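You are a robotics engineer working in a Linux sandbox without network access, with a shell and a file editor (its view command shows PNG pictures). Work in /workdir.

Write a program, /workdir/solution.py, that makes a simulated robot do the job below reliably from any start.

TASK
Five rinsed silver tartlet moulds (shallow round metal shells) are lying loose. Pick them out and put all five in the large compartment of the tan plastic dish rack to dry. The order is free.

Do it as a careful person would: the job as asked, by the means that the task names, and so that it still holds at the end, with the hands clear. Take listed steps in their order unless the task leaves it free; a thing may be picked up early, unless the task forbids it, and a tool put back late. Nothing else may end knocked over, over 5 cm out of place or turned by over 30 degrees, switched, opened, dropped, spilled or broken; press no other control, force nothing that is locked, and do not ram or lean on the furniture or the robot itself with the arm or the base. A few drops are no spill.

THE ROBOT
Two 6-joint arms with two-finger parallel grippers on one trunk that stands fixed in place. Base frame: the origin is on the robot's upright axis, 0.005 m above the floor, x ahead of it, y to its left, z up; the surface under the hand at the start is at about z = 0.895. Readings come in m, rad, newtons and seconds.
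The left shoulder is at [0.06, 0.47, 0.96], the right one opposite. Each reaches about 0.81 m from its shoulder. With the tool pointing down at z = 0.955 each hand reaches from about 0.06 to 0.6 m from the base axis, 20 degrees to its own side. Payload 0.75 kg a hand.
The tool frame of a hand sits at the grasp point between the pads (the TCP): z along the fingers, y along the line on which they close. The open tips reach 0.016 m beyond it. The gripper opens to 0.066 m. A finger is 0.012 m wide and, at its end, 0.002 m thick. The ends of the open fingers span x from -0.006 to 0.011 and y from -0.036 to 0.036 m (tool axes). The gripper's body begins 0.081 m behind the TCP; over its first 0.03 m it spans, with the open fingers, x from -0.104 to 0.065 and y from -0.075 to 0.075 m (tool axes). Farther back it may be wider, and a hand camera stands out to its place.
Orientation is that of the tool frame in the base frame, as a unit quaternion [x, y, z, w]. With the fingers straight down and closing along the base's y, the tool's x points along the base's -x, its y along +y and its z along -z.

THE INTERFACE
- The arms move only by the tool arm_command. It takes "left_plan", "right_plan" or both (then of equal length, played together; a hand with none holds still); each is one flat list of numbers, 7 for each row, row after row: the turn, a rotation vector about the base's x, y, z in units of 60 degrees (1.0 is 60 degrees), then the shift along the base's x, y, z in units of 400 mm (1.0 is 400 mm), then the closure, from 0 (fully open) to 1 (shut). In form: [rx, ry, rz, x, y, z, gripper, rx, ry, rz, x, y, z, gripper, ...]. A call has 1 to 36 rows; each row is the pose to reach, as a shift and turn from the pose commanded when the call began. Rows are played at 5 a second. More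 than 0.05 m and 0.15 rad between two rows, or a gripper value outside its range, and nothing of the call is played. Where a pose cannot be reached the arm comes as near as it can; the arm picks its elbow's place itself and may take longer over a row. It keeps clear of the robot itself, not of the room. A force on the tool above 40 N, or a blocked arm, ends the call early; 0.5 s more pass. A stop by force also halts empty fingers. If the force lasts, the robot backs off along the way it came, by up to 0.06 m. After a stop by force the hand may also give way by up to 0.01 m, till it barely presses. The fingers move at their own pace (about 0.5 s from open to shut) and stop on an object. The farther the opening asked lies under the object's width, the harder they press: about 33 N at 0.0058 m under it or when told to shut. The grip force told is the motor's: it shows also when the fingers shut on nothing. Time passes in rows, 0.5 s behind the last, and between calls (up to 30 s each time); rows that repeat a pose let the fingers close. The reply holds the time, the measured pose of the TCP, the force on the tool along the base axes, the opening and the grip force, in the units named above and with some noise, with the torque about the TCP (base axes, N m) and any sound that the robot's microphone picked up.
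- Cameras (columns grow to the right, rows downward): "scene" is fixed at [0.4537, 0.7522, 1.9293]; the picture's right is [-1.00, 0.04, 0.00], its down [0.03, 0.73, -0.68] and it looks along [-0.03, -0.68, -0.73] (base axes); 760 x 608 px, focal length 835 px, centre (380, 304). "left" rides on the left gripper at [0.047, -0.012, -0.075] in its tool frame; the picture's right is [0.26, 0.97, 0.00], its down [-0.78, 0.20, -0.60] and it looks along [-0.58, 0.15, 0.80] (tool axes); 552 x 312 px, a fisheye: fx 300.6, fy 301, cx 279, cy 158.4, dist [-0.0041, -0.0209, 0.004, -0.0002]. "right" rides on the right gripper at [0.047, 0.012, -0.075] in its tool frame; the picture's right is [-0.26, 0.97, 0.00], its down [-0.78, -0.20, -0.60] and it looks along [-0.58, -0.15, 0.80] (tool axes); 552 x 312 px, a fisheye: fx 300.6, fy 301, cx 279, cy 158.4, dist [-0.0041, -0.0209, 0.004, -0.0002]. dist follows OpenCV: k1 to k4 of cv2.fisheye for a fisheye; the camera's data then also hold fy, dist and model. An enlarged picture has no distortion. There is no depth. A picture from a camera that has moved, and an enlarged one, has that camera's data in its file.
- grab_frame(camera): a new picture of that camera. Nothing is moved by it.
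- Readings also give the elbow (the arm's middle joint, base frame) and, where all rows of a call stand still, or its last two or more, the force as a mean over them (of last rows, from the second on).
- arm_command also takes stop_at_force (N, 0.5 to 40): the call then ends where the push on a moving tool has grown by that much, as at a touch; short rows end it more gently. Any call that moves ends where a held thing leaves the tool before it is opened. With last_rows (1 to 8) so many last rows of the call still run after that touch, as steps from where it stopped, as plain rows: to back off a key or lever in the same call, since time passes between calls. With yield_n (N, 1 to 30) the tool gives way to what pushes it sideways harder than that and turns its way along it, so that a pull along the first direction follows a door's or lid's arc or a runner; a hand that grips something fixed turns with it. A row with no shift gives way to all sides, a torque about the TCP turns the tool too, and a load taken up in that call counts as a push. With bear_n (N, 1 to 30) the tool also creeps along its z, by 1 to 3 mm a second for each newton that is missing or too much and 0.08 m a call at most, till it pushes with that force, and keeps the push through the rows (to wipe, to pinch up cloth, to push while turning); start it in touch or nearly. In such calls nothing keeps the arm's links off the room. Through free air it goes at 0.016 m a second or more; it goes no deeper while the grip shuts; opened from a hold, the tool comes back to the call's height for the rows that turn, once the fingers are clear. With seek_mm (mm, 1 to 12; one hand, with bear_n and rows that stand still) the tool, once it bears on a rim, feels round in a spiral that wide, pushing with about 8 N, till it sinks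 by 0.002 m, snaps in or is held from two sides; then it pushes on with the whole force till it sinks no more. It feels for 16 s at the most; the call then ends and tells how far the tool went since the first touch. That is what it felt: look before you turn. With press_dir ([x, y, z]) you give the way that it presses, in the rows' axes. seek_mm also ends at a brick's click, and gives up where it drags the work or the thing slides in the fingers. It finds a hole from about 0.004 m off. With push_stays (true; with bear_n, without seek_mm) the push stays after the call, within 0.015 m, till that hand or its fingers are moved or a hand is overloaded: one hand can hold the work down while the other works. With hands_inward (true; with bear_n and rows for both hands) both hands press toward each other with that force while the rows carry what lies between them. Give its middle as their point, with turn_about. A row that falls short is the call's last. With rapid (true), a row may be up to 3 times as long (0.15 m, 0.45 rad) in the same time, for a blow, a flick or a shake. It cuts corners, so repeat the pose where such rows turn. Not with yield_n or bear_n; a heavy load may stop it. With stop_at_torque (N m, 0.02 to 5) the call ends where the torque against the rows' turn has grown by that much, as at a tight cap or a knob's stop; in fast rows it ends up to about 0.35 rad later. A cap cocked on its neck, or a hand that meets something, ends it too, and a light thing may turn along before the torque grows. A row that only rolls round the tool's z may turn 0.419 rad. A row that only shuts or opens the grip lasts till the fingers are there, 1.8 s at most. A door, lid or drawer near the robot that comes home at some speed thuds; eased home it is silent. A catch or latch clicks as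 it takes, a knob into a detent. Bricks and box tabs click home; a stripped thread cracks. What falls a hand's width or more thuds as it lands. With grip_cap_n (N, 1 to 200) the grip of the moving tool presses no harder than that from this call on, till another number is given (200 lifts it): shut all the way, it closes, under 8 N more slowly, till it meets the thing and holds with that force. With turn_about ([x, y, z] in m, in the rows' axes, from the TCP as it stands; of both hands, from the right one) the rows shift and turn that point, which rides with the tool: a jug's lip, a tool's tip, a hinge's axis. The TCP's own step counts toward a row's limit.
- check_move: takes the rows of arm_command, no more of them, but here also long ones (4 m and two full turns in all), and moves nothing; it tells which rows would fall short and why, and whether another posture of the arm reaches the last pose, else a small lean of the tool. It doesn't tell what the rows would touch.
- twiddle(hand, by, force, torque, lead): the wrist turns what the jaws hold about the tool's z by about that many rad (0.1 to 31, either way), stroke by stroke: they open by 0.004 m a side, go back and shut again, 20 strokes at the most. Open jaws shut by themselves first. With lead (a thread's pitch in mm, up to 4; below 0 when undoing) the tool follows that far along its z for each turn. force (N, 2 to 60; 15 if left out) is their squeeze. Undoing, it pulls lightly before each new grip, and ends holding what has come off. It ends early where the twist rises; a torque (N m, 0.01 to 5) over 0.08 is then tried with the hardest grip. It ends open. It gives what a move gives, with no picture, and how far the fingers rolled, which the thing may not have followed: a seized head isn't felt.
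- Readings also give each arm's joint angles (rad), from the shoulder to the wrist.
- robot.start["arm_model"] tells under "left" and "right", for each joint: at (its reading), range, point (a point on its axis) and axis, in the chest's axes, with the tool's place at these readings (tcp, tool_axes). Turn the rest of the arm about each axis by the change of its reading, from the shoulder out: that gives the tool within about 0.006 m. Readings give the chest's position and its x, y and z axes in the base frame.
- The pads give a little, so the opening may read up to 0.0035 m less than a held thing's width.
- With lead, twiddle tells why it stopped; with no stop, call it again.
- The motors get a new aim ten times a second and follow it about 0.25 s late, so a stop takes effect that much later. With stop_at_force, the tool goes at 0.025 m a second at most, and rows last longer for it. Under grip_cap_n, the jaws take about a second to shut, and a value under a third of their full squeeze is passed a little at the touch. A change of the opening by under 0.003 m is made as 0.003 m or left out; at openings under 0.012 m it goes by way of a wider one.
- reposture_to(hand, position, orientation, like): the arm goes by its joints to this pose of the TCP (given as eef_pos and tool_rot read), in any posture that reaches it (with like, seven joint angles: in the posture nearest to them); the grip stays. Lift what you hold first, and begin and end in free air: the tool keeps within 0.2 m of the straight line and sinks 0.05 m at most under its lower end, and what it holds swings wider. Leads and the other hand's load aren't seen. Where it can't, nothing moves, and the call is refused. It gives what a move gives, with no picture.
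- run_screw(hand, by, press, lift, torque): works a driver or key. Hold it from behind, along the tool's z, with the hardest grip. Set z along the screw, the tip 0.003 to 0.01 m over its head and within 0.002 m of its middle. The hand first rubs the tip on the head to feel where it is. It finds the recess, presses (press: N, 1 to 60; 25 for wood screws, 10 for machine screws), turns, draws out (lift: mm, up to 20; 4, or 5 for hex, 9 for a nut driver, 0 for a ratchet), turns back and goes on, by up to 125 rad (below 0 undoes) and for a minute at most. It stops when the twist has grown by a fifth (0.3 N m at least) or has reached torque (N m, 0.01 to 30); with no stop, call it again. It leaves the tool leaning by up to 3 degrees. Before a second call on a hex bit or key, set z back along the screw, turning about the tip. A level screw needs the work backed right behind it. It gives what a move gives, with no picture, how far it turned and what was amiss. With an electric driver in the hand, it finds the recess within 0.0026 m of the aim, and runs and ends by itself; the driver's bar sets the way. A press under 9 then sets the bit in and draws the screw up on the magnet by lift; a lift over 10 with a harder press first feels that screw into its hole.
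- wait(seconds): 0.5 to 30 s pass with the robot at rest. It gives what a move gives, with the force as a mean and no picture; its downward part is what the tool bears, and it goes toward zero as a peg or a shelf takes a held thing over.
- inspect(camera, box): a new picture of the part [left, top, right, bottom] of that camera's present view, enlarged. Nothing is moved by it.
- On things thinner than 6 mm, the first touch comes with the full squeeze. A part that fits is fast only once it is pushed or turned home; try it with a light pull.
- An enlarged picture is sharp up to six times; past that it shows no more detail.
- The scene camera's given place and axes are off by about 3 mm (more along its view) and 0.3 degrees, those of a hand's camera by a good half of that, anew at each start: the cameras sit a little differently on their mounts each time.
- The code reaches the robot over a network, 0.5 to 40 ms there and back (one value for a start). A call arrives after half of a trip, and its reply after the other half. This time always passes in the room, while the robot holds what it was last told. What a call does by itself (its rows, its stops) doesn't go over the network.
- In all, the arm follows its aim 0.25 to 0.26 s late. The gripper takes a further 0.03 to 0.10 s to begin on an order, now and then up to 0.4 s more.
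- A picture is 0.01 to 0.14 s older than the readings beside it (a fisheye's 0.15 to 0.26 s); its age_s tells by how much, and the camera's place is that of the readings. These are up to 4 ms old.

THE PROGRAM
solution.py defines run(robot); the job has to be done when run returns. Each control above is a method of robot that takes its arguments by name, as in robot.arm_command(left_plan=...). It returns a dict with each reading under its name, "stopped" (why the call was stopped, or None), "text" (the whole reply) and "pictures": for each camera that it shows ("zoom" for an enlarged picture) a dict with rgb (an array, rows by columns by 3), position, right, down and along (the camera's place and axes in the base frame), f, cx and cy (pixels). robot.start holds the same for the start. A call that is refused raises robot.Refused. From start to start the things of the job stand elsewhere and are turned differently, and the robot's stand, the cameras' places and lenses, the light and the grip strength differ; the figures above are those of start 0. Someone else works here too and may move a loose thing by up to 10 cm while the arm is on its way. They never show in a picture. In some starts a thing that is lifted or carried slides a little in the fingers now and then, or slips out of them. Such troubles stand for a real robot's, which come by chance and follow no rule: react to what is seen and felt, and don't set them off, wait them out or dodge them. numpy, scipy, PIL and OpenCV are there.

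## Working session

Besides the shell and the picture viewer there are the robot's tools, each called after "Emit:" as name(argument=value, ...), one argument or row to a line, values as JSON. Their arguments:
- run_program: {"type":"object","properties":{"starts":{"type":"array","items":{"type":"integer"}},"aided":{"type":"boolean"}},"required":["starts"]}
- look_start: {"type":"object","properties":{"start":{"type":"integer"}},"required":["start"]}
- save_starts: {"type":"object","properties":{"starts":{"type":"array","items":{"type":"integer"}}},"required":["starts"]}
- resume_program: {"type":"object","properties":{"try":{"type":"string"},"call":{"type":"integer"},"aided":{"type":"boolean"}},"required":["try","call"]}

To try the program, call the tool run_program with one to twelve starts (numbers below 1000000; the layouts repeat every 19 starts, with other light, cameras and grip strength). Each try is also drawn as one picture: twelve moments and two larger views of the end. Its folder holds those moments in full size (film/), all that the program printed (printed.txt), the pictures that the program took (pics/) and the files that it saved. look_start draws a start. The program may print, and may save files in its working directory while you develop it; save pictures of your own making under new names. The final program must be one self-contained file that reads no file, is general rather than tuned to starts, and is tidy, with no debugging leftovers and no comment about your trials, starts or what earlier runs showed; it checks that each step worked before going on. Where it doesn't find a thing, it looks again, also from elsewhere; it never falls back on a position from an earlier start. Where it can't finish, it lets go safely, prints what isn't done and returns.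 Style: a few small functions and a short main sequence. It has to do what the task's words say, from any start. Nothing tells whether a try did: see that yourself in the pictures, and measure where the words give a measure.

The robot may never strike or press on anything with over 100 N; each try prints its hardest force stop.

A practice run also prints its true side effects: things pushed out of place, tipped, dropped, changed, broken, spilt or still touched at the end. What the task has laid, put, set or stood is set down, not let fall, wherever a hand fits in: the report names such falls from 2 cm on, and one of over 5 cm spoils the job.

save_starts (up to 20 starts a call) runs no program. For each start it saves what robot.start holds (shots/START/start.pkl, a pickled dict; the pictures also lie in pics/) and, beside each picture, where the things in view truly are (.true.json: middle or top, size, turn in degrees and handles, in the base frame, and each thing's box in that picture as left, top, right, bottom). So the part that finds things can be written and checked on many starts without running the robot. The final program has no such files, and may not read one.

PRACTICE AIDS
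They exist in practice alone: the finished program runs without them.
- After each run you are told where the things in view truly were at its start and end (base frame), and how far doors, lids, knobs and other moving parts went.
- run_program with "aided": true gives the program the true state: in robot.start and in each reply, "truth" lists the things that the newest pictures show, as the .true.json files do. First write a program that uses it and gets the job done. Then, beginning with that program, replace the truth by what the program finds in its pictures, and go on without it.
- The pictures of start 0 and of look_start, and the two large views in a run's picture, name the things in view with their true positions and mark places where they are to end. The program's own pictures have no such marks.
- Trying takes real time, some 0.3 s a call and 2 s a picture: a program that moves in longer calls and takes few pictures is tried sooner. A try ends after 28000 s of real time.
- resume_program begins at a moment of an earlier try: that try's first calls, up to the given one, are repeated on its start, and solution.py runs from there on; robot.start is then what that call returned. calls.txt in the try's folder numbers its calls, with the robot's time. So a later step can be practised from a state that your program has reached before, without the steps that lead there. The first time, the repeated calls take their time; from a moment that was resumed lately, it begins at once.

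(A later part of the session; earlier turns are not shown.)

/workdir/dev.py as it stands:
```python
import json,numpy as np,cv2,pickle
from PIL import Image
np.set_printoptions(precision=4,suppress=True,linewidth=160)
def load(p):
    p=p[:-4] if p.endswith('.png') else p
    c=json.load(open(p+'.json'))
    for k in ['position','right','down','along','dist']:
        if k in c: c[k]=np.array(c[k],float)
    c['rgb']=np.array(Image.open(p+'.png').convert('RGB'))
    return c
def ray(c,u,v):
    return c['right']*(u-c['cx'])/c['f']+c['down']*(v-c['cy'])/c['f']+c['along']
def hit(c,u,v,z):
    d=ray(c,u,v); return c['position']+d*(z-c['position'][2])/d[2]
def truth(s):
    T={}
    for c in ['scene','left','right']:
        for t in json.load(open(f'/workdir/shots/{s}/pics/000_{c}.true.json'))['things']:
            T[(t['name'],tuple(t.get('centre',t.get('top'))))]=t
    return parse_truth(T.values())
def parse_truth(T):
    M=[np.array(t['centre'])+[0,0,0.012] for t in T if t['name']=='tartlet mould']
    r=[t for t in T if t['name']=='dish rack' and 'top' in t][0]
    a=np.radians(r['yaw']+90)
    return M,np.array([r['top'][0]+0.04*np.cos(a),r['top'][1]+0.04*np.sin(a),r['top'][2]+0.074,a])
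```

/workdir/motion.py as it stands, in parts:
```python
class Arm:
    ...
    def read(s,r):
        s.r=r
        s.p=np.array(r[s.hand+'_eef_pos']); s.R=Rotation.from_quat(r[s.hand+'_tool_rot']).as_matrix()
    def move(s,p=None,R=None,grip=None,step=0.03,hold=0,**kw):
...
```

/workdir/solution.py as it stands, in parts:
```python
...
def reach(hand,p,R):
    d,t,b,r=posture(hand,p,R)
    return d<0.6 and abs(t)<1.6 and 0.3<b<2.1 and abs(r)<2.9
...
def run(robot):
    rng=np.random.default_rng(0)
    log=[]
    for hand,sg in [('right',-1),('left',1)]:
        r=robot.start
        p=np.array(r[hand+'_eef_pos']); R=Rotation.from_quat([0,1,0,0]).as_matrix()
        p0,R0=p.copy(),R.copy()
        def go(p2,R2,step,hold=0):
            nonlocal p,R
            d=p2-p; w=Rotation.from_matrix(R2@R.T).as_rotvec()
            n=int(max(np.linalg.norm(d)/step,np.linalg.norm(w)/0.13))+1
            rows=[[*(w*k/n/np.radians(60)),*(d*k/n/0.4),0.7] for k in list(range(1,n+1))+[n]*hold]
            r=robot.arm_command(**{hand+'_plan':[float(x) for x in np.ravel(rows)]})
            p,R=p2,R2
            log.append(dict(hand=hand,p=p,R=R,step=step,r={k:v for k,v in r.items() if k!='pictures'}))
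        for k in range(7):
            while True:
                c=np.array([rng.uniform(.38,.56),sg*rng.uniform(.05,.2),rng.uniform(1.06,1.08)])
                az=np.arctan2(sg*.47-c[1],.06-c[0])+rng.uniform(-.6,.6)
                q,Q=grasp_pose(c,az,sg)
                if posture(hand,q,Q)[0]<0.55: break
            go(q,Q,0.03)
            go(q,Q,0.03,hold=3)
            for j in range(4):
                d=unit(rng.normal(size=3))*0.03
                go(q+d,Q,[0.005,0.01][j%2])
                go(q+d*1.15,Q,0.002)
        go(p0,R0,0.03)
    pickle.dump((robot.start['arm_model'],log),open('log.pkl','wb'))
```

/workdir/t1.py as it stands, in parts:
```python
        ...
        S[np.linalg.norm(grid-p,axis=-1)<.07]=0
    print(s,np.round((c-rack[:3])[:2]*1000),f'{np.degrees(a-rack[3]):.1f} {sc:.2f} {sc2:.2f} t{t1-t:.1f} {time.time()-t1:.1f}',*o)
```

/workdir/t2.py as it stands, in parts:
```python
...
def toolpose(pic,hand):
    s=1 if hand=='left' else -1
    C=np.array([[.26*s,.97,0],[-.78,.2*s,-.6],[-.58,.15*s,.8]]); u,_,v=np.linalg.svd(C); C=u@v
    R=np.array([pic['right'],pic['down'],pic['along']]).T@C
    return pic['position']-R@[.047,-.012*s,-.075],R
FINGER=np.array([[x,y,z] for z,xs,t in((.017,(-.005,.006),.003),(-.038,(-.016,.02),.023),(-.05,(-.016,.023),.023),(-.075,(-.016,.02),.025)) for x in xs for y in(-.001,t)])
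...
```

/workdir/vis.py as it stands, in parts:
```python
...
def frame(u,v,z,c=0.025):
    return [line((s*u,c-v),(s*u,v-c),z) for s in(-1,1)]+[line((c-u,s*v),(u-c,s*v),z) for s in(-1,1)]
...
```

```bash
cd /workdir; cat > core.py <<'E'
"""Put five tartlet moulds side by side on the ribs of the dish rack's large compartment.

A mould is wider than the jaws, so it is pinched by its sloping wall with the tool leaning along
that wall. The right hand fills the rack; the left hand brings it the moulds it cannot reach.
A pose is [x, y, z, heading, lean]. A mould's place is the middle of its rim.
"""
from collections import namedtuple

import cv2
import numpy as np
from numpy.linalg import norm
from scipy.ndimage import map_coordinates
from scipy.optimize import minimize
from scipy.spatial.transform import Rotation

COUNT = 5
UP = np.array([0.0, 0.0, 1.0])
FLAT = np.array([1.0, 1.0, 0.0])
RIM, BASE, DEPTH = 0.047, 0.032, 0.024      # the mould's radii and height
WALL = np.radians(31)                       # slope of its wall, from upright
RACK_HEIGHT, RIB_HEIGHT = 0.078, 0.040      # above the counter
SHOULDER = {"left": np.array([0.06, 0.47, 0.96]), "right": np.array([0.06, -0.47, 0.96])}
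PARKED = {"left": np.array([0.26, 0.33, 1.10, -0.6, 0]), "right": np.array([0.12, -0.22, 1.10, 1.3, 0])}
UPPER_ARM, FOREARM, TOOL, STRETCH = 0.306, 0.300, 0.200, 0.597
FULL_OPEN, AJAR = 0.066, 0.020

Mould = namedtuple("Mould", "place axis score")
Rack = namedtuple("Rack", "place axes score")   # middle of its rim; x points to the small compartment


class Setback(Exception):
    """A step did not work; the job goes on from a fresh look."""


# ---------------------------------------------------------------- shapes

def unit(v):
    return v / norm(v, axis=-1, keepdims=True)


def turn(rotvec):
    return Rotation.from_rotvec(rotvec).as_matrix()


def lattice(*axes):
    return np.stack(np.meshgrid(*axes), -1).reshape(-1, len(axes))


def ring(radius, z, n):
    """An outline: rows of a point and its tangent."""
    a = np.arange(n) * 2 * np.pi / n
    return np.column_stack([radius * np.cos(a), radius * np.sin(a), np.full(n, z), -np.sin(a), np.cos(a), 0 * a])


def line(start, end, z):
    start, end = np.array([*start, z]), np.array([*end, z])
    n = int(norm(end - start) / 0.002)
    return np.column_stack([np.linspace(start, end, n), np.tile(unit(end - start), (n, 1))])


def oblong(x, y, corner=0.025):
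    return np.vstack([side for s in (-1, 1) for side in (line((s * x, corner - y), (s * x, y - corner), 0),
                                                         line((corner - x, s * y), (x - corner, s * y), 0))])


def posed(outline, axes, place=0):
    return np.hstack([place + outline[:, :3] @ axes.T, outline[:, 3:] @ axes.T])


MOULD_RIM, MOULD_BASE = ring(RIM, 0, 126), ring(BASE, 0.002 - DEPTH, 84)
MOULD_FLOOR = np.vstack([ring(r, 0.002 - DEPTH, 24) for r in (0.012, 0.018, 0.024)])
MOULD = np.vstack([MOULD_RIM, MOULD_BASE])
RACK = np.vstack([oblong(0.183, 0.163), oblong(0.173, 0.153), line((0.073, -0.14), (0.073, 0.14), -0.011)]
                 + [line((-0.15, y), (0.05, y), RIB_HEIGHT - RACK_HEIGHT) for y in 0.056 - 0.028 * np.arange(7)])
# Boxes in the rack's frame that the hand keeps out of.
RACK_SOLIDS = np.array([
    [(-0.180, -0.160, -0.1), (-0.168, 0.160, 0)],       # front wall
    [(-0.180, 0.148, -0.1), (0.180, 0.160, 0)],         # side walls
    [(-0.180, -0.160, -0.1), (0.180, -0.148, 0)],
    [(0.071, -0.160, -0.1), (0.180, 0.160, 0)],         # small compartment
    [(0.085, -0.140, -0.1), (0.165, 0.140, 0.045)],     # what stands in it
    [(-0.040, -0.600, -0.1), (0.400, -0.170, 0.3)],     # the microwave beside it
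])
# Where a mould lies level on the ribs, and where one is handed over, in the rack's frame.
RIB_SPOTS = lattice(np.linspace(-0.118, 0.017, 46), np.linspace(-0.098, 0.046, 49), [RIB_HEIGHT + DEPTH - RACK_HEIGHT])
RELAY_SPOTS = lattice([-0.16, -0.13, -0.10], [0.228, 0.255, 0.28], [DEPTH - RACK_HEIGHT])
# Corners of the shut +y finger and points on the gripper's rail and cameras, in the tool frame.
FINGER = np.vstack([lattice(x, y, [z]) for x, y, z in (
    ((-0.006, 0.007), (0, 0.003), 0.016), ((-0.009, 0.010), (0, 0.008), 0.0), ((-0.012, 0.014), (0.001, 0.016), -0.02),
    ((-0.016, 0.020), (0.003, 0.028), -0.04), ((-0.016, 0.020), (0.003, 0.030), -0.075))])
BODY = np.vstack([lattice(np.linspace(-0.035, 0.035, 4), np.linspace(-0.075, 0.075, 9), [-0.081]),
                  lattice(np.linspace(-0.11, 0.068, 10), [-0.025, 0, 0.025], [-0.075])])


def fingers(opening):
    return [(FINGER + [0, opening / 2, 0]) * [1, side, 1] for side in (1, -1)]


def in_rack_frame(rack, points):
    return (points - rack.place) @ rack.axes


def from_rack_frame(rack, points):
    return rack.place + points @ rack.axes.T


def in_compartment(rack, place):
    x, y, _ = in_rack_frame(rack, place)
    return -0.165 < x < 0.062 and abs(y) < 0.145


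# ---------------------------------------------------------------- seeing

def edge_field(image, blur):
    """Edges as complex numbers: twice the gradient's angle, a size that levels off at 1."""
    dy, dx = np.gradient(cv2.GaussianBlur(np.log(image.astype(np.float32) + 20), (0, 0), blur), axis=(0, 1))
    field = ((dx + 1j * dy) ** 2).mean(-1)
    return field / (abs(field) + (0.016 / blur) ** 2)


class View:
    """A picture, with what the fingers or the rack hide in it."""

    def __init__(self, picture, blur, rack=None, blockers=()):
        self.picture, self.rack, self.eye = picture, rack, picture["position"]
        self.axes = np.column_stack([picture[k] for k in ("right", "down", "along")])
        self.edges = edge_field(picture["rgb"], blur)
        self.free = np.pad(np.ones(np.subtract(self.edges.shape, 4), np.uint8), 2)
        for corners in blockers:
            cv2.fillConvexPoly(self.free, cv2.convexHull(self.pixels(corners).astype(np.int32)), 0)
        self.free = cv2.erode(self.free, np.ones((7, 7))) > 0

    def pixels(self, points):
        cam = self.picture
        x, y, z = np.moveaxis((points - self.eye) @ self.axes, -1, 0)
        scale = 1 / np.maximum(z, 1e-3)
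        if cam.get("model") == "fisheye":
            r = np.hypot(x, y) + 1e-9
            angle = np.minimum(np.arctan2(r, z), 1.4)
            scale = angle * np.polyval([*cam["dist"][::-1], 1], angle ** 2) / r
        return np.stack([cam["f"] * x * scale + cam["cx"], cam.get("fy", cam["f"]) * y * scale + cam["cy"]], -1) - 0.5

    def shows(self, points):
        uv = np.clip(self.pixels(points), 0, np.subtract(self.free.shape[::-1], 1)).astype(int)
        shown = self.free[uv[..., 1], uv[..., 0]]
        if self.rack is not None:
            local, eye = in_rack_frame(self.rack, points), in_rack_frame(self.rack, self.eye)
            at_rim = local + (eye - local) * np.maximum(-local[..., 2:], 0) / (eye[2] - local[..., 2:])
            out, out_at_rim = ((abs(p[..., :2]) - [0.178, 0.158]).max(-1) for p in (local, at_rim))
            shown &= (np.sign(out) * out_at_rim > 0.008) | (local[..., 2] > 0)
        return shown

    def edges_at(self, points):
        return map_coordinates(self.edges, self.pixels(points).T[::-1], order=1)

    def support(self, outline):
        """For each point of an outline, how well an edge runs along it (-1 to 1)."""
        along = unit(self.pixels(outline[:, :3] + 1e-4 * outline[:, 3:]) - self.pixels(outline[:, :3]) + 1e-12)
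        return -(self.edges_at(outline[:, :3]) * (along @ [1, -1j]) ** 2).real

    def sweep(self, outlines, middle, half, step):
        """Slide level outlines over a level grid; give the grid and their support on it."""
        xs, ys = (m + np.arange(-h, h + step, step) for m, h in zip(middle, half))
        grid = lattice(xs, ys, middle[2:]).reshape(len(ys), len(xs), 3)
        total, count = np.zeros((2, len(outlines), len(ys), len(xs)))
        for z in np.unique(outlines[0][:, 2]):
            plane, shown = grid + z * UP, self.shows(grid + z * UP)
            plan = cv2.remap(self.picture["rgb"], self.pixels(plane).astype(np.float32), None, cv2.INTER_LINEAR)
            edges = edge_field(plan, 0.8) * shown
            for i, outline in enumerate(outlines):
                layer = outline[outline[:, 2] == z]
                across = -(layer[:, 3:5] @ [1, 1j]) ** 2
                cells = np.round(layer[:, :2] / step).astype(int)
                total[i] += gather(edges.real, cells, across.real) + gather(edges.imag, cells, across.imag)
                count[i] += gather(shown, cells, 1)
        n = len(outlines[0])
        return grid, total / np.sqrt(n * np.maximum(count, 0.15 * n))


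def gather(image, cells, weights):
    """At each pixel, the weighted sum of the image at these offsets from it."""
    n = abs(cells).max()
    kernel = np.zeros((2 * n + 1, 2 * n + 1), np.float32)
    np.add.at(kernel, tuple(cells.T[::-1] + n), weights)
    return cv2.filter2D(image.astype(np.float32), -1, kernel, borderType=cv2.BORDER_CONSTANT)


def climb(score, steps):
    """The nearby change of parameters that gives the best score."""
    simplex = np.vstack([np.zeros(len(steps)), np.eye(len(steps))])
    best = minimize(lambda v: -score(v * steps), simplex[0], method="Nelder-Mead",
                    options=dict(initial_simplex=simplex, xatol=0.05, fatol=1e-3, maxfev=400))
    return best.x * steps


def mould_score(view, place, axes):
    """High where both the rim and the edge of the floor show, with a blank floor inside."""
    rim, base, floor = (posed(part, axes, place) for part in (MOULD_RIM, MOULD_BASE, MOULD_FLOOR))
    eye = (view.eye - place) @ axes

    def inside_shown(local, points):
        at_rim = local[:, :3] + (eye - local[:, :3]) * DEPTH / max(eye[2] + DEPTH, 1e-3)
        return view.shows(points[:, :3]) & (norm(at_rim[:, :2], axis=1) < RIM - 0.002)

    def mean(values, shown):
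        return (values * shown).sum() / max(shown.sum(), 0.3 * len(shown))

    rim_score = mean(view.support(rim), view.shows(rim[:, :3]))
    base_score = mean(view.support(base), inside_shown(MOULD_BASE, base))
    clutter = mean(abs(view.edges_at(floor[:, :3])), inside_shown(MOULD_FLOOR, floor))
    return rim_score, base_score, clutter


def refine_mould(view, place, axis, steps):
    """Fit shift and tilt; steps gives their likely errors (0 keeps one as it is)."""
    axes = Rotation.align_vectors([axis], [UP])[0].as_matrix()

    def score(v):
        r, b, c = mould_score(view, place + v[:3], turn([*v[3:], 0]) @ axes)
        return 0.6 * r + 0.4 * b - 0.3 * c

    v = climb(score, np.array(steps))
    return Mould(place + v[:3], turn([*v[3:], 0]) @ axis, score(v))


def peaks(grid, scores, n, apart):
    """The n best places that lie apart from each other."""
    grid, scores = np.reshape(grid, (-1, 3)), np.ravel(scores).copy()
    for _ in range(n):
        best = grid[scores.argmax()]
        scores[norm(grid - best, axis=1) < apart] = -1
        yield best


def mould_near(view, place, shift, rise):
    """The best fitting upright mould within shift (level) and rise (upward) of a place."""
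    sweeps = [view.sweep([MOULD], place + z * UP, [shift + RIM] * 2, 0.002) for z in np.arange(-rise, rise + 1e-4, 0.003)]
    grids = np.array([grid for grid, _ in sweeps])
    scores = np.array([score[0] for _, score in sweeps]) * (norm((grids - place) * FLAT, axis=-1) < shift)
    fits = [refine_mould(view, p, UP, [0.002] * 3 + [0.04] * 2) for p in peaks(grids, scores, 4, 0.007)]
    return max(fits, key=lambda mould: mould.score)


def find_rack(view, counter):
    angles = np.radians(np.arange(-30, 31, 2))
    grid, scores = view.sweep([posed(RACK, turn(a * UP)) for a in angles],
                              np.array([0.55, -0.15, counter + RACK_HEIGHT]), (0.45, 0.8), 0.003)
    k, i, j = np.unravel_index(scores.argmax(), scores.shape)

    def score(v):
        return view.support(posed(RACK, turn((angles[k] + v[2]) * UP), grid[i, j] + v * FLAT)).mean()

    v = climb(score, np.array([0.002, 0.002, 0.015]))
    return Rack(grid[i, j] + v * FLAT, turn((angles[k] + v[2]) * UP), scores.max())


def find_moulds(view, middle, half):
    grid, scores = view.sweep([MOULD], middle, half, 0.002)
    fits = [refine_mould(view, p, UP, [0.001, 0.001, 0, 0, 0]) for p in peaks(grid, scores, 9, 0.06)]
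    return [mould for mould in fits if mould.score > 0.3]


# ---------------------------------------------------------------- moving

def tool_axes(pose):
    return turn(pose[3] * UP) @ turn([pose[4], 0, 0]) @ np.diag([-1.0, 1.0, -1.0])


def shifted(pose, shift):
    return pose + [*shift, 0, 0]


def backed(pose, distance):
    return shifted(pose, -distance * tool_axes(pose)[:, 2])


def raised(pose, height):
    return shifted(pose, (height - pose[2]) * UP)


def pinch(place, heading, lean):
    """The pose with the wall of a mould at this place between the pads."""
    at_rim = place - np.sign(lean) * (RIM - 0.002) * turn(heading * UP)[:, 1]
    return backed(np.array([*at_rim, heading, lean]), -0.002)


def wrist_of(hand, pose):
    return backed(pose, TOOL)[:3] - SHOULDER[hand]


def within_reach(hand, pose):
    """The pose, drawn toward the shoulder as far as the arm's length demands."""
    wrist = wrist_of(hand, pose)
    excess = norm(wrist[:2]) - np.sqrt(STRETCH ** 2 - wrist[2] ** 2)
    return shifted(pose, -max(excess, 0) * unit(wrist * FLAT))


def joints(hand, pose):
    """Waist, shoulder, elbow, and the wrist's twist, bend and roll for a pose, elbow up."""
    def angle(a, b, axis):
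        return np.arctan2(np.cross(a, b) @ axis, a @ b)

    wrist, (_, y, z) = wrist_of(hand, pose), tool_axes(pose).T
    elbow = np.arccos(min((wrist @ wrist - UPPER_ARM ** 2 - FOREARM ** 2) / (2 * UPPER_ARM * FOREARM), 1))
    shoulder = np.arccos(unit(wrist)[2]) - np.arctan2(FOREARM * np.sin(elbow), UPPER_ARM + FOREARM * np.cos(elbow))
    side = unit(np.cross(UP, wrist))
    forearm = turn((shoulder + elbow) * side) @ UP
    hinge = unit(np.cross(forearm, z))
    return np.array([np.arctan2(wrist[1], wrist[0]), shoulder, elbow,
                     angle(side, hinge, forearm), angle(forearm, z, hinge), angle(hinge, y, z)])


def reachable(hand, pose):
    waist, _, _, twist, bend, roll = joints(hand, pose)
    return (0.22 < norm(wrist_of(hand, pose)) < STRETCH - 0.004 and abs(twist) < 1.5 and 0.25 < bend < 2.0
            and max(abs(roll), abs(pose[3] - waist)) < 2.85)


def friction_lead(hand, pose, ways):
    """Shift and turn by which a command must lead the tool while the first three joints turn these ways."""
    wrist = wrist_of(hand, pose)
    side = unit(np.cross(UP, wrist))
    elbow = turn(joints(hand, pose)[1] * side) @ (UPPER_ARM * UP)
    turns = np.array([0.003 * ways[0] * UP, norm(wrist[:2]) * (0.044 * ways[1] - 0.04) * side, 0.008 * ways[2] * side])
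    levers = pose[:3] - SHOULDER[hand] - np.outer([0, 0, 1], elbow)
    return np.cross(turns, levers).sum(0), turns.sum(0)


class Arm:
    def __init__(self, robot, hand):
        self.robot, self.hand = robot, hand
        self.opening, self.ways = FULL_OPEN, np.zeros(3)
        self.read(robot.start)

    def read(self, reply):
        self.axes = Rotation.from_quat(reply[self.hand + "_tool_rot"]).as_matrix()
        self.place, self.width = np.array(reply[self.hand + "_eef_pos"]), reply[self.hand + "_width"]
        x, y, _ = self.place - TOOL * self.axes[:, 2] - SHOULDER[self.hand]
        heading = np.arctan2(y, x) + np.angle(-complex(*self.axes[:2, 0]) / complex(x, y))
        self.pose = np.array([*self.place, heading, np.arcsin(self.axes[2, 1])])

    def aim(self, pose):
        shift, spin = friction_lead(self.hand, pose, self.ways)
        return pose[:3] + shift, turn(spin) @ tool_axes(pose)

    def play(self, rows):
        plan = [float(v) for row in rows for v in (*row, 1 - self.opening / FULL_OPEN)]
        reply = self.robot.arm_command(**{self.hand + "_plan": plan})
        self.read(reply)
        if reply["stopped"]:
            raise Setback(f"the {self.hand} arm stopped: {reply['stopped']}")

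    def go(self, goal, step=0.024):
        """Move straight to a pose, by at most step a row."""
        change = goal - self.pose
        n = int(max(norm(change[:3]) / step, norm(change[3:]) / 0.10)) + 1
        shares = np.concatenate([[0, 0.02, 0.1], np.arange(1, n), [n - 0.25, n]]) / n
        path = [within_reach(self.hand, self.pose + share * change) for share in shares]
        aims = [self.aim(path[0])]
        for before, pose in zip(path, path[1:]):
            self.ways = np.clip(self.ways + np.sign(joints(self.hand, pose) - joints(self.hand, before))[:3], -1, 1)
            aims.append(self.aim(pose))
        for first in range(0, len(aims) - 1, 36):
            start, start_axes = aims[first]
            self.play([[*Rotation.from_matrix(axes @ start_axes.T).as_rotvec(degrees=True) / 60, *(place - start) / 0.4]
                       for place, axes in aims[first + 1:first + 37]])

    def grip(self, opening):
        self.opening = opening
        self.play(np.zeros((2, 6)))

    def view(self, rack=None):
        picture = self.robot.grab_frame(camera=self.hand)["pictures"][self.hand]
        return View(picture, 1.6, rack, [self.place + finger @ self.axes.T for finger in fingers(self.width)])

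    def park(self, height):
        if self.place[2] < height - 0.01:
            self.go(raised(self.pose, height))
        if norm(self.pose - PARKED[self.hand]) > 0.1:
            self.go(PARKED[self.hand])


# ---------------------------------------------------------------- planning

def clearance(pose, rack, others):
    """The hand's least distance from the rack and other moulds on its way in and out."""
    hand = np.vstack([BODY, *fingers(AJAR)])
    points = pose[:3] + np.vstack([hand - back * UP for back in (0, 0.02, 0.04, 0.06)]) @ tool_axes(pose).T
    local = in_rack_frame(rack, points)[:, None]
    gaps = [norm(local - np.clip(local, RACK_SOLIDS[:, 0], RACK_SOLIDS[:, 1]), axis=-1).min() - 0.006]
    for other in others:
        away = points - other
        gaps.append(np.hypot(np.maximum(norm(away[:, :2], axis=1) - RIM, 0), np.maximum(away[:, 2], 0)).min())
    return min(gaps)


def best_pinch(hand, place, side, rack, others):
    """(merit, pose) of the best reachable pinch that leans to this side; merit is mainly clearance."""
    x, y, _ = place - SHOULDER[hand]
    best = (-np.inf, None)
    for heading, extra in lattice(np.arctan2(y, x) + np.radians(np.arange(-180, 181, 10)), np.radians([0, -6, 6, 12, 16])):
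        pose = pinch(place, heading, side * (WALL + extra))
        stretch = norm(wrist_of(hand, pose))
        cost = 0.03 * abs(extra) + 0.1 * max(stretch - 0.55, 0) + 0.01 * stretch
        if stretch < STRETCH and 0.02 - cost > best[0] and reachable(hand, pose):
            gap = clearance(pose, rack, others)
            if gap >= 0 and min(gap, 0.02) - cost > best[0]:
                best = (min(gap, 0.02) - cost, pose)
    return best


def room_at(spots, others):
    return np.min([norm((spots - other) * FLAT, axis=-1) for other in others] + [np.ones(spots.shape[:-1])], axis=0)


class Job:
    def __init__(self, robot):
        self.robot = robot
        self.arms = {hand: Arm(robot, hand) for hand in SHOULDER}
        self.counter, self.camera_error = 0.90, np.zeros(3)
        self.soundings = []
        self.rack, self.loose, self.racked = None, [], []

    def travel_height(self):
        return self.counter + RACK_HEIGHT + DEPTH + 0.03

    def park(self):
        for arm in self.arms.values():
            arm.park(self.travel_height())

    def scene(self, rack=None):
        picture = self.robot.grab_frame(camera="scene")["pictures"]["scene"]
        return View({**picture, "position": picture["position"] + self.camera_error}, 0.8, rack)

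    def look(self):
        view = self.scene()
        view.rack = self.rack = find_rack(view, self.counter)
        on_counter = find_moulds(view, from_rack_frame(self.rack, np.array([0, 0.1, DEPTH - RACK_HEIGHT])), (0.4, 0.55))
        self.loose = [m.place for m in on_counter if not in_compartment(self.rack, m.place)]

    def others(self, but=None):
        return [p for p in self.loose if p is not but] + [from_rack_frame(self.rack, p) for p in self.racked]

    def targets(self, hand, others):
        if hand == "right":
            spots = from_rack_frame(self.rack, RIB_SPOTS[::-1])
            return [spots[np.argmax(room_at(spots, [p for p in others if in_compartment(self.rack, p)]))]]
        spots = from_rack_frame(self.rack, RELAY_SPOTS)
        return [spot for spot in spots[room_at(spots, others) > 2 * RIM + 0.006]
                if any(best_pinch("right", spot, side, self.rack, others)[0] > -0.005 for side in (1, -1))][:1]

    def choose(self):
        for least in (0, -0.008, -1):
            for hand in ("right", "left"):
                for place in sorted(self.loose, key=lambda p: norm(p - SHOULDER["right"])):
                    others, plans = self.others(place), []
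                    for side in (1, -1):
                        merit, pose = best_pinch(hand, place, side, self.rack, others)
                        if merit > least:
                            plans += [(merit + best_pinch(hand, spot, side, self.rack, others)[0], pose)
                                      for spot in self.targets(hand, others)]
                    merit, pose = max(plans, key=lambda plan: plan[0], default=(-np.inf, None))
                    if merit > -np.inf:
                        return self.arms[hand], place, pose
        raise Setback("no mould within reach")

    def sound(self, seen, felt):
        eye = self.robot.start["pictures"]["scene"]["position"]
        ray = seen - self.camera_error - eye
        self.soundings.append([*(felt - eye - ray * (felt[2] - eye[2]) / ray[2])[:2], felt[2] - DEPTH])
        x, y, self.counter = np.median(self.soundings, axis=0)
        self.camera_error = np.array([x, y, 0])

    def pick(self, arm, place, pose):
        seen = place
        arm.opening = AJAR
        arm.go(raised(backed(pose, 0.06), self.travel_height()))
        for back, shift, rise in ((0.06, 0.035, 0.021), (0.03, 0.012, 0.009)):
            arm.go(backed(pose, back), 0.012)
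            mould = mould_near(arm.view(self.rack), place, shift, rise)
            if mould.score < 0.3:
                raise Setback("the mould is not where it was")
            place, pose = mould.place, pinch(mould.place, *pose[3:])
        self.sound(seen, place)
        arm.go(pose, 0.008)
        arm.grip(0)
        away = self.rack.axes[:, 1] * 0.01
        arm.go(raised(shifted(arm.pose, away), self.travel_height()), 0.015)

    def held(self, arm):
        side = np.sign(arm.pose[4])
        place = arm.place + arm.axes @ [0, side * RIM * np.cos(WALL), RIM * np.sin(WALL)]
        axis = arm.axes @ [0, side * np.sin(WALL), -np.cos(WALL)]
        view = arm.view()
        fits = [refine_mould(view, place + arm.axes @ shift, axis, [0.002] * 3 + [0.04] * 2)
                for shift in lattice([-0.005, 0.005], [0], [-0.004, 0.002, 0.008])]
        mould = max(fits, key=lambda mould: mould.score)
        if mould.score < 0.3:
            raise Setback("the hand is empty")
        return mould

    def put(self, arm):
        mould = self.held(arm)
        self.look()
        others = self.others()
        spots = self.targets(arm.hand, others)
        if not spots:
            raise Setback("no spot")
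        spot = spots[0]
        _, pose = best_pinch(arm.hand, spot, np.sign(arm.pose[4]), self.rack, others)
        if pose is None:
            raise Setback("no pose")
        arm.go(raised(pose, self.travel_height()))
        arm.go(shifted(pose, 0.03 * UP), 0.012)
        mould = self.held(arm)
        sag = BASE * norm(mould.axis[:2])
        arm.go(shifted(arm.pose, spot + sag * UP - mould.place), 0.008)
        arm.grip(AJAR)
        arm.go(backed(arm.pose, 0.035), 0.008)
        mould = mould_near(arm.view(self.rack), spot, 0.02, 0.009)
        if arm.hand == "right":
            self.racked.append(in_rack_frame(self.rack, mould.place if mould.score > 0.3 else spot))


def run(robot):
    job = Job(robot)
    for _ in range(16):
        try:
            job.park()
            job.look()
            if not job.loose:
                break
            arm, place, pose = job.choose()
            job.pick(arm, place, pose)
            job.put(arm)
        except Setback as setback:
            print(setback)
E
cat > wrap.py <<'E'


# ======================================================= development wrapper
import pickle as _pk, traceback as _tb, time as _tm
_LOG=[]; _S={'truth':None}
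def _mm(v): return np.round(np.asarray(v)*1000).astype(int).tolist()
def _moulds(): return [t for t in (_S['truth'] or []) if t['name']=='tartlet mould']
def _cmp(m):
    s=f'{_mm(m.place)} sc {m.score:.2f} tilt {np.degrees(np.arccos(np.clip(m.axis[2],-1,1))):.0f}'
    if _moulds():
        c=m.place-0.012*m.axis; t=min(_moulds(),key=lambda t:norm(c-t['centre']))
        s+=f" err {_mm(c-t['centre'])} ttilt {t['tilt']}"
    return s
class _R:
    def __init__(s,r): s.r=r; s.start=r.start; s.Refused=r.Refused; s.n=0
    def __getattr__(s,name):
        def f(**kw):
            s.n+=1; _S['n']=s.n
            rep=getattr(s.r,name)(**kw)
            if name in('grab_frame','inspect'):
                _S['truth']=rep.get('truth')
                pic=list(rep['pictures'].values())[0]
                _LOG.append(dict(n=s.n,cam=kw['camera'],kind=name,pic={k:v for k,v in pic.items() if k!='rgb'},truth=rep.get('truth'),by=[f.name for f in _tb.extract_stack()[-7:-1]],last=_S.get('last')))
            elif name=='arm_command':
                _S['last']={k:v for k,v in rep.items() if k not in('pictures','truth','text')}
                ex=[l for l in rep['text'].split('\n') if not l.startswith(('time','left_','right_','chest')) and 'joints allow' not in l]
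                if ex: print(f'   #{s.n}',ex)
            return rep
        return f
def _wrap(owner,name,after):
    g=owner[name] if isinstance(owner,dict) else getattr(owner,name)
    def f(*a,**k):
        r=g(*a,**k); r2=after(r,*a,**k); return r if r2 is None else r2
    if isinstance(owner,dict): owner[name]=f
    else: setattr(owner,name,f)
_wrap(globals(),'mould_near',lambda m,*a,**k:print(f"   #{_S['n']} near",_cmp(m)))
_wrap(Job,'held',lambda m,job,arm:print(f"   #{_S['n']} held",_cmp(m),'tool',_mm((m.place-arm.place)@arm.axes),'w',arm.width))
def _go(r,arm,goal,step=0.024):
    e=arm.place-within_reach(arm.hand,goal)[:3]
    if step<0.01 or norm(e)>0.012: print(f"   #{_S['n']} go err",_mm(e),step)
_wrap(Arm,'go',_go)
_wrap(Job,'choose',lambda r,job:print(f"#{_S['n']} CHOOSE",r[0].hand,_mm(r[1]),np.round(np.degrees(r[2][3:]))))
def _look(r,job,*a):
    s=f"   #{_S['n']} look rack {_mm(job.rack.place)} {job.rack.score:.2f} loose {[_mm(p[:2]) for p in job.loose]} racked {len(job.racked)}"
    if _S['truth']:
        t=[t for t in _S['truth'] if t['name']=='dish rack' and 'top' in t][0]; a=np.radians(t['yaw']+90)
        c=np.array(t['top'])+[.04*np.cos(a),.04*np.sin(a),.074]
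        T=[np.array(m['centre'])+.012*UP for m in _moulds() if m['centre'][2]<c[2]-.06 and not in_compartment(job.rack,np.array(m['centre']))]
        miss=[p for p in T if room_at(p,job.loose)>.03]; false=[p for p in job.loose if room_at(p,T)>.03]
        s+=f" rackerr {_mm(job.rack.place-c)}"+(f" MISS {_mm(miss)}" if miss else '')+(f" FALSE {_mm(false)}" if false else '')
        if _HELP: job.loose=[p for p in job.loose if room_at(p,T)<.03]+miss
    print(s)
_wrap(Job,'look',_look)
_run=run
def run(robot):
    import io,contextlib
    buf=io.StringIO()
    try:
        with contextlib.redirect_stdout(buf): _run(_R(robot))
    except Exception: buf.write(_tb.format_exc()); print('CRASH')
    open('log.txt','w').write(buf.getvalue())
    _pk.dump(_LOG,open('log.pkl','wb'))
E
cat > build.sh <<'E'
#!/bin/bash
cd /workdir; cat core.py wrap.py > solution.py; echo "_HELP=${1:-False}" >> solution.py; python -c "import solution"
E
chmod +x build.sh; ./build.sh True
```

```text
(no output)
```

Emit:
run_program(
  starts=[0],
  aided=true,
)

```text
start 0: the program ran to its end; ended at 7 s after 3 calls; force stops 0; side effects: none; picture: runs/005_start0/film.png
truly, at the start (base frame, m): tartlet mould middle [0.388, 0.088, 0.91], turned -92.0 degrees; dish rack top [0.523, -0.132, 0.902], turned -89.0 degrees; tartlet mould middle [0.43, 0.17, 0.91], turned -89.0 degrees; tartlet mould middle [0.482, 0.075, 0.91], turned -89.0 degrees; tartlet mould middle [0.535, 0.168, 0.91], turned -89.0 degrees; tartlet mould middle [0.673, 0.139, 0.91], turned 89.0 degrees; microwave door middle [0.566, -0.515, 1.039], turned to 0.0 degrees (shut 0.0, open 100.0); microwave power dial middle [0.541, -0.74, 1.093], turned to 180.0 degrees (shut 0.0, open 180.0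); microwave timer dial middle [0.541, -0.74, 0.994], turned to 0.0 degrees (shut 0.0, open 300.0); chopping board middle [0.688, -0.565, 1.177], turned -87.0 degrees; cheese board middle [0.688, -0.565, 1.192], turned -92.0 degrees
truly, at the end (base frame, m): tartlet mould middle [0.388, 0.088, 0.91], turned -92.0 degrees; dish rack top [0.523, -0.132, 0.902], turned -89.0 degrees; tartlet mould middle [0.43, 0.17, 0.91], turned -89.0 degrees; tartlet mould middle [0.482, 0.075, 0.91], turned -89.0 degrees; tartlet mould middle [0.535, 0.168, 0.91], turned -89.0 degrees; tartlet mould middle [0.673, 0.139, 0.91], turned 89.0 degrees; dishwasher start button middle [0.32, -0.254, 0.717], slid to -0.0 (shut 0.0, open 0.003); eco button middle [0.318, -0.124, 0.717], slid to -0.0 (shut 0.0, open 0.003)
truly, parts that move: microwave door turns from 0 (shut) to 100 (open) degrees: 0 at the start, 0 to 0 on the way, 0 at the end; microwave power dial turns from 0 (shut) to 180 (open) degrees: 180 at the start, 180 to 180 on the way, 180 at the end; microwave timer dial turns from 0 (shut) to 300 (open) degrees: 0 at the start, 0 to 0 on the way, 0 at the end; eco button slides from 0 (shut) to 3 (open) mm: -0 at the start, -0 to -0 on the way, -0 at the end; dishwasher start button slides from 0 (shut) to 3 (open) mm: -0 at the start, -0 to -0 on the way, -0 at the end
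CRASH
```

```bash
cd /workdir; ls runs/005_start0; tail -8 $(find runs/005_start0 -name log.txt)
```

```text
calls.txt
film
film.png
log.pkl
log.txt
pics
printed.txt
solution.py
  File "solution.py", line 174, in sweep
    total[i] += gather(edges.real, cells, across.real) + gather(edges.imag, cells, across.imag)
                ~~~~~~^^^^^^^^^^^^^^^^^^^^^^^^^^^^^^^^
  File "solution.py", line 182, in gather
    n = abs(cells).max()
    return umr_maximum(a, axis, None, out, keepdims, initial, where)
ValueError: zero-size array to reduction operation maximum which has no identity
```

```bash
cd /workdir; sed -i 's/layer = outline\[outline\[:, 2\] == z\]/layer = outline[outlines[0][:, 2] == z]/' core.py
cat > t4.py <<'E'
from dev import *; import core; from core import *
import time
class Fake:
    def __init__(s,n): s.start=pickle.load(open(f'shots/{n}/start.pkl','rb'))
    def grab_frame(s,camera): return s.start
for s in range(19):
    M,rack=truth(s); job=Job(Fake(s)); t=time.time()
    view=job.scene(); view.rack=job.rack=find_rack(view,job.counter)
    grid,scores=view.sweep([MOULD],from_rack_frame(job.rack,np.array([0,.1,DEPTH-RACK_HEIGHT])),(.4,.55),.002)
    o=[]
    for p in peaks(grid,scores,8,.06):
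        m=refine_mould(view,p,UP,[.001,.001,0,0,0]); r,b,c=mould_score(view,m.place,np.eye(3))
        o.append(f'{r:.2f},{b:.2f},{c:.2f}'.replace('0.','.')+('  ' if room_at(m.place,M)<.03 else 'X '))
    t1=time.time(); job.rack=Rack(rack[:3],turn(rack[3]*UP),1); job.loose=M; seq=''
    try:
      while job.loose:
        arm,place,pose=job.choose(); job.loose=[p for p in job.loose if p is not place]
        spot=job.targets(arm.hand,job.others())[0]; me,po=best_pinch(arm.hand,spot,np.sign(pose[4]),job.rack,job.others())
        seq+=f' {arm.hand[0]}{np.degrees(pose[4]):.0f}/{clearance(pose,job.rack,job.others())*1000:.0f}>{np.degrees(po[4]):.0f}/{clearance(po,job.rack,job.others())*1000:.0f}'
        if arm.hand=='left': job.loose.append(spot)
        else: job.racked.append(in_rack_frame(job.rack,spot))
        if len(seq)>200: break
    except Setback as e: seq+=' FAIL'
    print(s,*o); print('    ',seq,f'{t1-t:.1f} {time.time()-t1:.1f}')
E
python t4.py
```

```text
0 .84,.80,.27   .81,.83,.27   .81,.73,.27   .78,.79,.25   .81,.76,.26   .20,.71,.48X  .78,.00,.00X  .42,.26,.70X 
      r-31/29>-31/39 r-47/26>-25/23 l31/24>31/77 r-31/21>-31/22 l31/78>31/77 r31/27>31/18 l31/42>31/77 r-31/21>-31/5 2.2 2.9
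1 .79,.68,.38   .77,.54,.32   .69,.54,.61   .76,.56,.22   .47,.26,.51X  .18,.77,.45X  .31,.14,.54X  .81,.00,.00  
      r-31/24>-31/43 l31/73>31/85 r-47/30>-25/26 l31/27>31/77 r37/23>31/26 l31/78>31/77 r-37/19>-31/27 l31/72>31/77 r-37/19>-31/9 2.2 3.4
2 .87,.86,.09   .79,.81,.13   .83,.72,.20   .84,.81,.23   .79,.78,.22   .65,.65,.54X  .34,.32,.34X  .55,.22,.28X 
      r-31/24>-31/33 r-47/26>-31/30 l31/47>31/81 r31/22>31/19 l-31/24>-31/81 r31/22>31/22 l31/119>31/81 r31/22>31/9 2.3 2.7
3 .74,.63,.39   .76,.68,.27   .80,.52,.38   .70,.55,.14   .76,.42,.07   .05,.75,.51X  .45,.06,.00X  .22,.36,.64X 
      r-31/22>-31/36 r-31/31>-31/27 l31/40>31/80 r31/32>31/24 l31/21>31/80 r-31/24>-31/29 l31/106>31/80 r-31/24>-31/9 2.4 3.0
4 .82,.49,.54   .81,.60,.62   .86,.58,.65   .69,.58,.65   .86,.47,.68   .53,.25,.64X  .36,.23,.59X  .23,.28,.61X 
      r-47/18>-31/43 l-31/29>-31/50 r-31/16>-25/30 l31/77>31/76 r43/19>31/21 l-31/20>-31/74 r-31/16>-31/20 l31/104>31/76 r-31/16>-31/6 2.4 4.2
5 .77,.82,.19   .86,.79,.29   .80,.77,.26   .79,.69,.31   .61,.84,.22   .19,.83,.46X  .51,.47,.14X  .56,.00,.00X 
      r-31/22>-31/43 l31/81>31/86 r-43/28>-31/30 l31/22>31/74 r-31/24>-31/25 l-31/29>-31/72 r37/20>31/29 l31/82>31/74 r-31/24>-31/8 2.3 3.9
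6 .88,.84,.12   .88,.79,.12   .81,.75,.11   .81,.79,.15   .75,.79,.13   .18,.88,.36X  .65,.40,.13X  .37,-.08,.73X 
      r-43/20>-31/43 FAIL 2.5 0.7
7 .86,.61,.33   .81,.63,.46   .69,.78,.29   .67,.55,.36   .12,.86,.47X  .56,.15,.44X  .80,.57,.13   .07,.48,.25X 
      r31/20>31/32 r-25/18>-31/30 r-31/34>-31/29 r-31/49>-31/20 r-31/31>-31/7 2.4 0.5
8 .88,.85,.16   .87,.72,.15   .81,.84,.15   .83,.75,.14   .78,.85,.12   .44,.10,.68X  .88,.00,.00X  .76,.00,.00X 
      r-31/24>-31/42 r-43/21>-31/28 l31/29>31/78 r31/22>31/22 l31/104>31/78 r-31/19>-31/29 l31/58>31/78 r-31/19>-31/6 2.3 3.1
9 .68,.62,.55   .77,.44,.34   .61,.58,.43   .61,.72,.58   .43,.41,.48X  .84,.00,.00   .14,.80,.54X  .33,.20,.03X 
      r-37/20>-31/42 FAIL 2.3 0.8
10 .84,.76,.20   .85,.75,.19   .81,.77,.19   .86,.68,.18   .79,.71,.18   .70,.27,.37X  .14,.86,.42X  .19,.56,.37X 
      r31/20>31/32 r-31/26>-31/21 l31/34>31/79 r31/27>25/17 l31/93>31/79 r-31/21>-31/22 l37/32>31/79 r31/27>31/9 2.2 2.2
11 .84,.72,.22   .83,.70,.24   .72,.70,.20   .80,.64,.26   .72,.67,.25   .50,.06,.63X  .21,.45,.64X  .42,.35,.81X 
      r-31/35>-31/29 r-31/34>-31/21 r31/29>31/27 r-31/30>-31/29 r31/23>31/5 2.4 0.5
12 .88,.79,.24   .87,.73,.22   .86,.73,.24   .81,.70,.19   .79,.63,.22   .55,.12,.42X  .20,.40,.66X  .44,.01,.00X 
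      r-31/23>-31/36 r-43/32>-31/23 l31/32>31/79 r-31/24>-31/26 l-31/21>-31/78 r31/18>31/25 l31/105>31/79 r-31/24>-31/10 2.3 3.3
13 .86,.65,.48   .74,.62,.55   .75,.58,.34   .74,.43,.60   .23,.90,.45X  .78,.70,.31   .23,.91,.45X  .42,.09,.35X 
      r-31/21>-31/35 r-31/32>-31/29 l31/31>31/79 r31/33>31/23 l31/90>31/79 r-31/25>-31/29 l37/44>31/79 r31/33>31/6 2.4 3.0
14 .76,.76,.25   .82,.74,.33   .72,.78,.25   .76,.76,.31   .77,.57,.30   .41,.88,.63X  .22,.87,.50X  .38,.18,.51X 
      r-31/20>-31/43 FAIL 2.5 1.0
15 .89,.73,.26   .85,.78,.24   .84,.71,.23   .83,.72,.24   .88,.64,.29   .20,.85,.45X  .85,.00,.00X  .45,.11,.65X 
      r-31/26>-31/33 r-37/21>-25/23 l31/27>31/77 r31/24>31/22 l31/84>31/77 r31/24>31/13 l43/62>31/77 r31/24>31/10 2.5 2.6
16 .77,.69,.23   .87,.62,.19   .74,.63,.18   .86,.64,.17   .75,.59,.18   .15,.88,.46X  .75,.02,.77X  .35,.57,.15X 
      r-31/29>-31/30 r-31/30>-31/30 r-31/32>-31/30 r-43/34>-31/26 l37/46>31/83 r31/27>31/7 2.5 1.0
17 .87,.75,.27   .81,.76,.23   .80,.70,.18   .84,.72,.28   .80,.54,.21   .14,.85,.45X  .42,.23,.46X  .74,.00,.00X 
      r-31/27>-31/41 r-31/23>-31/30 l-31/39>-31/73 r31/22>31/21 l-31/28>-31/73 r-31/28>-31/21 l31/96>31/75 r31/22>31/9 2.4 3.4
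18 .87,.76,.15   .84,.72,.15   .82,.67,.18   .80,.75,.17   .74,.79,.20   .23,.83,.40X  .50,.00,.18X  .32,.10,.66X 
      r-31/30>-31/33 l-31/20>-31/50 r31/24>31/30 l31/75>31/83 r31/24>31/24 l-31/26>-31/82 r31/24>25/18 l31/136>31/83 r-31/30>-31/9 2.4 3.0
```

```bash
cd /workdir; python - <<'E'
s=open('core.py').read()
s=s.replace('''RELAY_SPOTS = lattice([-0.16, -0.13, -0.10], [0.228, 0.255, 0.28], [DEPTH - RACK_HEIGHT])''','''RELAY_SPOTS = lattice(np.arange(-0.25, 0.05, 0.005), np.arange(0.223, 0.32, 0.015), [DEPTH - RACK_HEIGHT])''')
s=s.replace('''        return [spot for spot in spots[room_at(spots, others) > 2 * RIM + 0.006]
                if any(best_pinch("right", spot, side, self.rack, others)[0] > -0.005 for side in (1, -1))][:1]''','''        spots = spots[(room_at(spots, others) > 2 * RIM + 0.002) & (spots[:, 0] > self.front)]
        return sorted(spots, key=lambda spot: norm(spot - SHOULDER["right"]))[:1]''')
s=s.replace('''        self.loose = [m.place for m in on_counter if not in_compartment(self.rack, m.place)]
''','''        self.loose = [m.place for m in on_counter if beside_rack(self.rack, m.place) > 0.035]
        if self.front is None and self.loose:
            self.front = min(place[0] for place in self.loose) - 0.016
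''')
s=s.replace('self.soundings = []','self.soundings, self.front = [], None')
s=s.replace('''def in_compartment(''','''def beside_rack(rack, points):
    """How far points lie outside the rack's walls, seen from above."""
    return norm(np.maximum(abs(in_rack_frame(rack, points)[..., :2]) - [0.155, 0.135], 0), axis=-1) - 0.02


def in_compartment(''')
open('core.py','w').write(s)
s=open('t4.py').read()
s=s.replace("    o=[]\n","    o=[]; scores=scores*(beside_rack(job.rack,grid)>.035); job.front=min(m[0] for m in M)-.016\n").replace("else 'X '))","else f'X{np.round(in_rack_frame(job.rack,p)[:2]*100)} '))").replace("print(s,*o); print('    ',seq,f'{t1-t:.1f} {time.time()-t1:.1f}')","print(s,*[x for x in o if 'X' in x][:2],seq if s in(4,6,9,14,18) or 'FAIL' in seq else len(seq.split()))")
open('t4.py','w').write(s)
E
python t4.py; ./build.sh True
```

```text
0 .20,.71,.48X[25. 28.]  .33,-.05,.56X[-38.  14.]  8
1 .18,.77,.45X[25. 28.]  .31,.14,.54X[-38.  41.]  9
2 .65,.65,.54X[-4. 46.]  .34,.32,.34X[-32.  64.]  8
3 .05,.75,.51X[25. 28.]  .22,.36,.64X[-22.  -3.]  8
4 .23,.28,.61X[ 13. -25.]  .17,.34,.30X[-28. -31.]   l-31/33>-31/50 r-37/20>-31/43 l-31/29>-31/50 r-37/20>-25/30 l-31/77>-31/72 r-37/20>-31/13 l-31/20>-31/72 r-37/20>-31/20 l-31/142>-31/72 r-37/20>-31/6
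5 .19,.83,.46X[25. 28.]  .51,.47,.14X[-11.  45.]  14
6 .18,.88,.36X[25. 29.]  .65,.40,.13X[-11.  44.]   r-43/20>-31/43 l-31/9>-31/48 l31/47>31/47 l31/47>31/47 l31/47>31/47 l31/47>31/47 l31/47>31/47 l31/47>31/47 l31/47>31/47 l31/47>31/47 l31/47>31/47 l31/47>31/47 l31/47>31/47 l31/47>31/47 l31/47>31/47 l31/47>31/47
7 .12,.86,.47X[25. 29.]  .22,.24,.27X[-35.  30.]  5
8 .87,.00,.00X[-11. -19.]  .36,.45,.06X[-7. 48.]  8
9 .14,.80,.54X[25. 28.]  .14,-.10,.40X[-35.  61.]   r-37/20>-31/42 l-31/10>-31/39 r-37/30>-25/2 l31/76>31/76 r-37/30>-31/17 l31/73>31/76 r-37/30>-31/13 l31/31>31/76 r-37/30>-31/7
10 .70,.27,.37X[-11.  43.]  .14,.86,.42X[25. 28.]  8
11 .21,.45,.64X[-13.  41.]  .41,.17,.49X[ 0. 48.]  5
12 .55,.12,.42X[-10.  44.]  .20,.40,.66X[-22.  34.]  8
13 .23,.90,.45X[25. 28.]  .42,.09,.35X[-20.  43.]  8
14 .22,.87,.50X[25. 28.]  .38,.18,.51X[-25.  19.]   r-31/20>-31/43 l-31/5>-31/43 r-31/19>-25/30 l31/77>31/76 r31/17>31/21 l31/66>31/76 r-31/19>-31/20 l31/43>31/76 r-31/19>-31/6
15 .20,.85,.45X[25. 29.]  .86,.00,.00X[-12. -19.]  8
16 .15,.88,.46X[32. 28.]  .29,.15,.56X[-29.  14.]  6
17 .14,.85,.45X[25. 28.]  .42,.23,.46X[-12.  43.]  8
18 .23,.83,.40X[29. 28.]  .32,.10,.66X[-30.  12.]   r-31/30>-31/33 l-31/20>-31/50 r-31/23>-31/30 l31/75>31/78 r-31/23>-31/20 l-31/26>-31/77 r31/28>25/18 l31/136>31/78 r-31/23>-31/9
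```

Emit:
run_program(
  starts=[0],
  aided=true,
)

```text
start 0: the program ran to its end; ended at 360 s after 183 calls; force stops 0; side effects: none; picture: runs/006_start0/film.png
truly, at the start (base frame, m): tartlet mould middle [0.388, 0.088, 0.91], turned -92.0 degrees; dish rack top [0.523, -0.132, 0.902], turned -89.0 degrees; tartlet mould middle [0.43, 0.17, 0.91], turned -89.0 degrees; tartlet mould middle [0.482, 0.075, 0.91], turned -89.0 degrees; tartlet mould middle [0.535, 0.168, 0.91], turned -89.0 degrees; tartlet mould middle [0.673, 0.139, 0.91], turned 89.0 degrees; microwave door middle [0.566, -0.515, 1.039], turned to 0.0 degrees (shut 0.0, open 100.0); microwave power dial middle [0.541, -0.74, 1.093], turned to 180.0 degrees (shut 0.0, open 180.0); microwave timer dial middle [0.541, -0.74, 0.994], turned to 0.0 degrees (shut 0.0, open 300.0); chopping board middle [0.688, -0.565, 1.177], turned -87.0 degrees; cheese board middle [0.688, -0.565, 1.192], turned -92.0 degrees
truly, at the end (base frame, m): tartlet mould middle [0.581, -0.083, 0.95], turned -77.0 degrees; dish rack top [0.523, -0.132, 0.902], turned -89.0 degrees; tartlet mould middle [0.452, -0.09, 0.95], turned 17.0 degrees; tartlet mould middle [0.446, -0.223, 0.95], turned 108.0 degrees; tartlet mould middle [0.585, -0.225, 0.95], turned 161.0 degrees; tartlet mould middle [0.513, -0.162, 0.95], turned 13.0 degrees; dishwasher start button middle [0.32, -0.254, 0.717], slid to -0.0 (shut 0.0, open 0.003)
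truly, parts that move: microwave door turns from 0 (shut) to 100 (open) degrees: 0 at the start, 0 to 0 on the way, 0 at the end; microwave power dial turns from 0 (shut) to 180 (open) degrees: 180 at the start, 180 to 180 on the way, 180 at the end; microwave timer dial turns from 0 (shut) to 300 (open) degrees: 0 at the start, 0 to 0 on the way, 0 at the end; eco button slides from 0 (shut) to 3 (open) mm: -0 at the start, -0 to -0 on the way, -0 at the end; dishwasher power button slides from 0 (shut) to 3 (open) mm: -0 at the start, -0 to -0 on the way, -0 at the end; tap lever turns from 0 (shut) to 28 (open) degrees: -0 at the start, -0 to -0 on the way, -0 at the end; tap spout turns from -20 (shut) to 75 (open) degrees: 0 at the start, 0 to 0 on the way, 0 at the end; hot wash button slides from 0 (shut) to 3 (open) mm: -0 at the start, -0 to -0 on the way, -0 at the end
```

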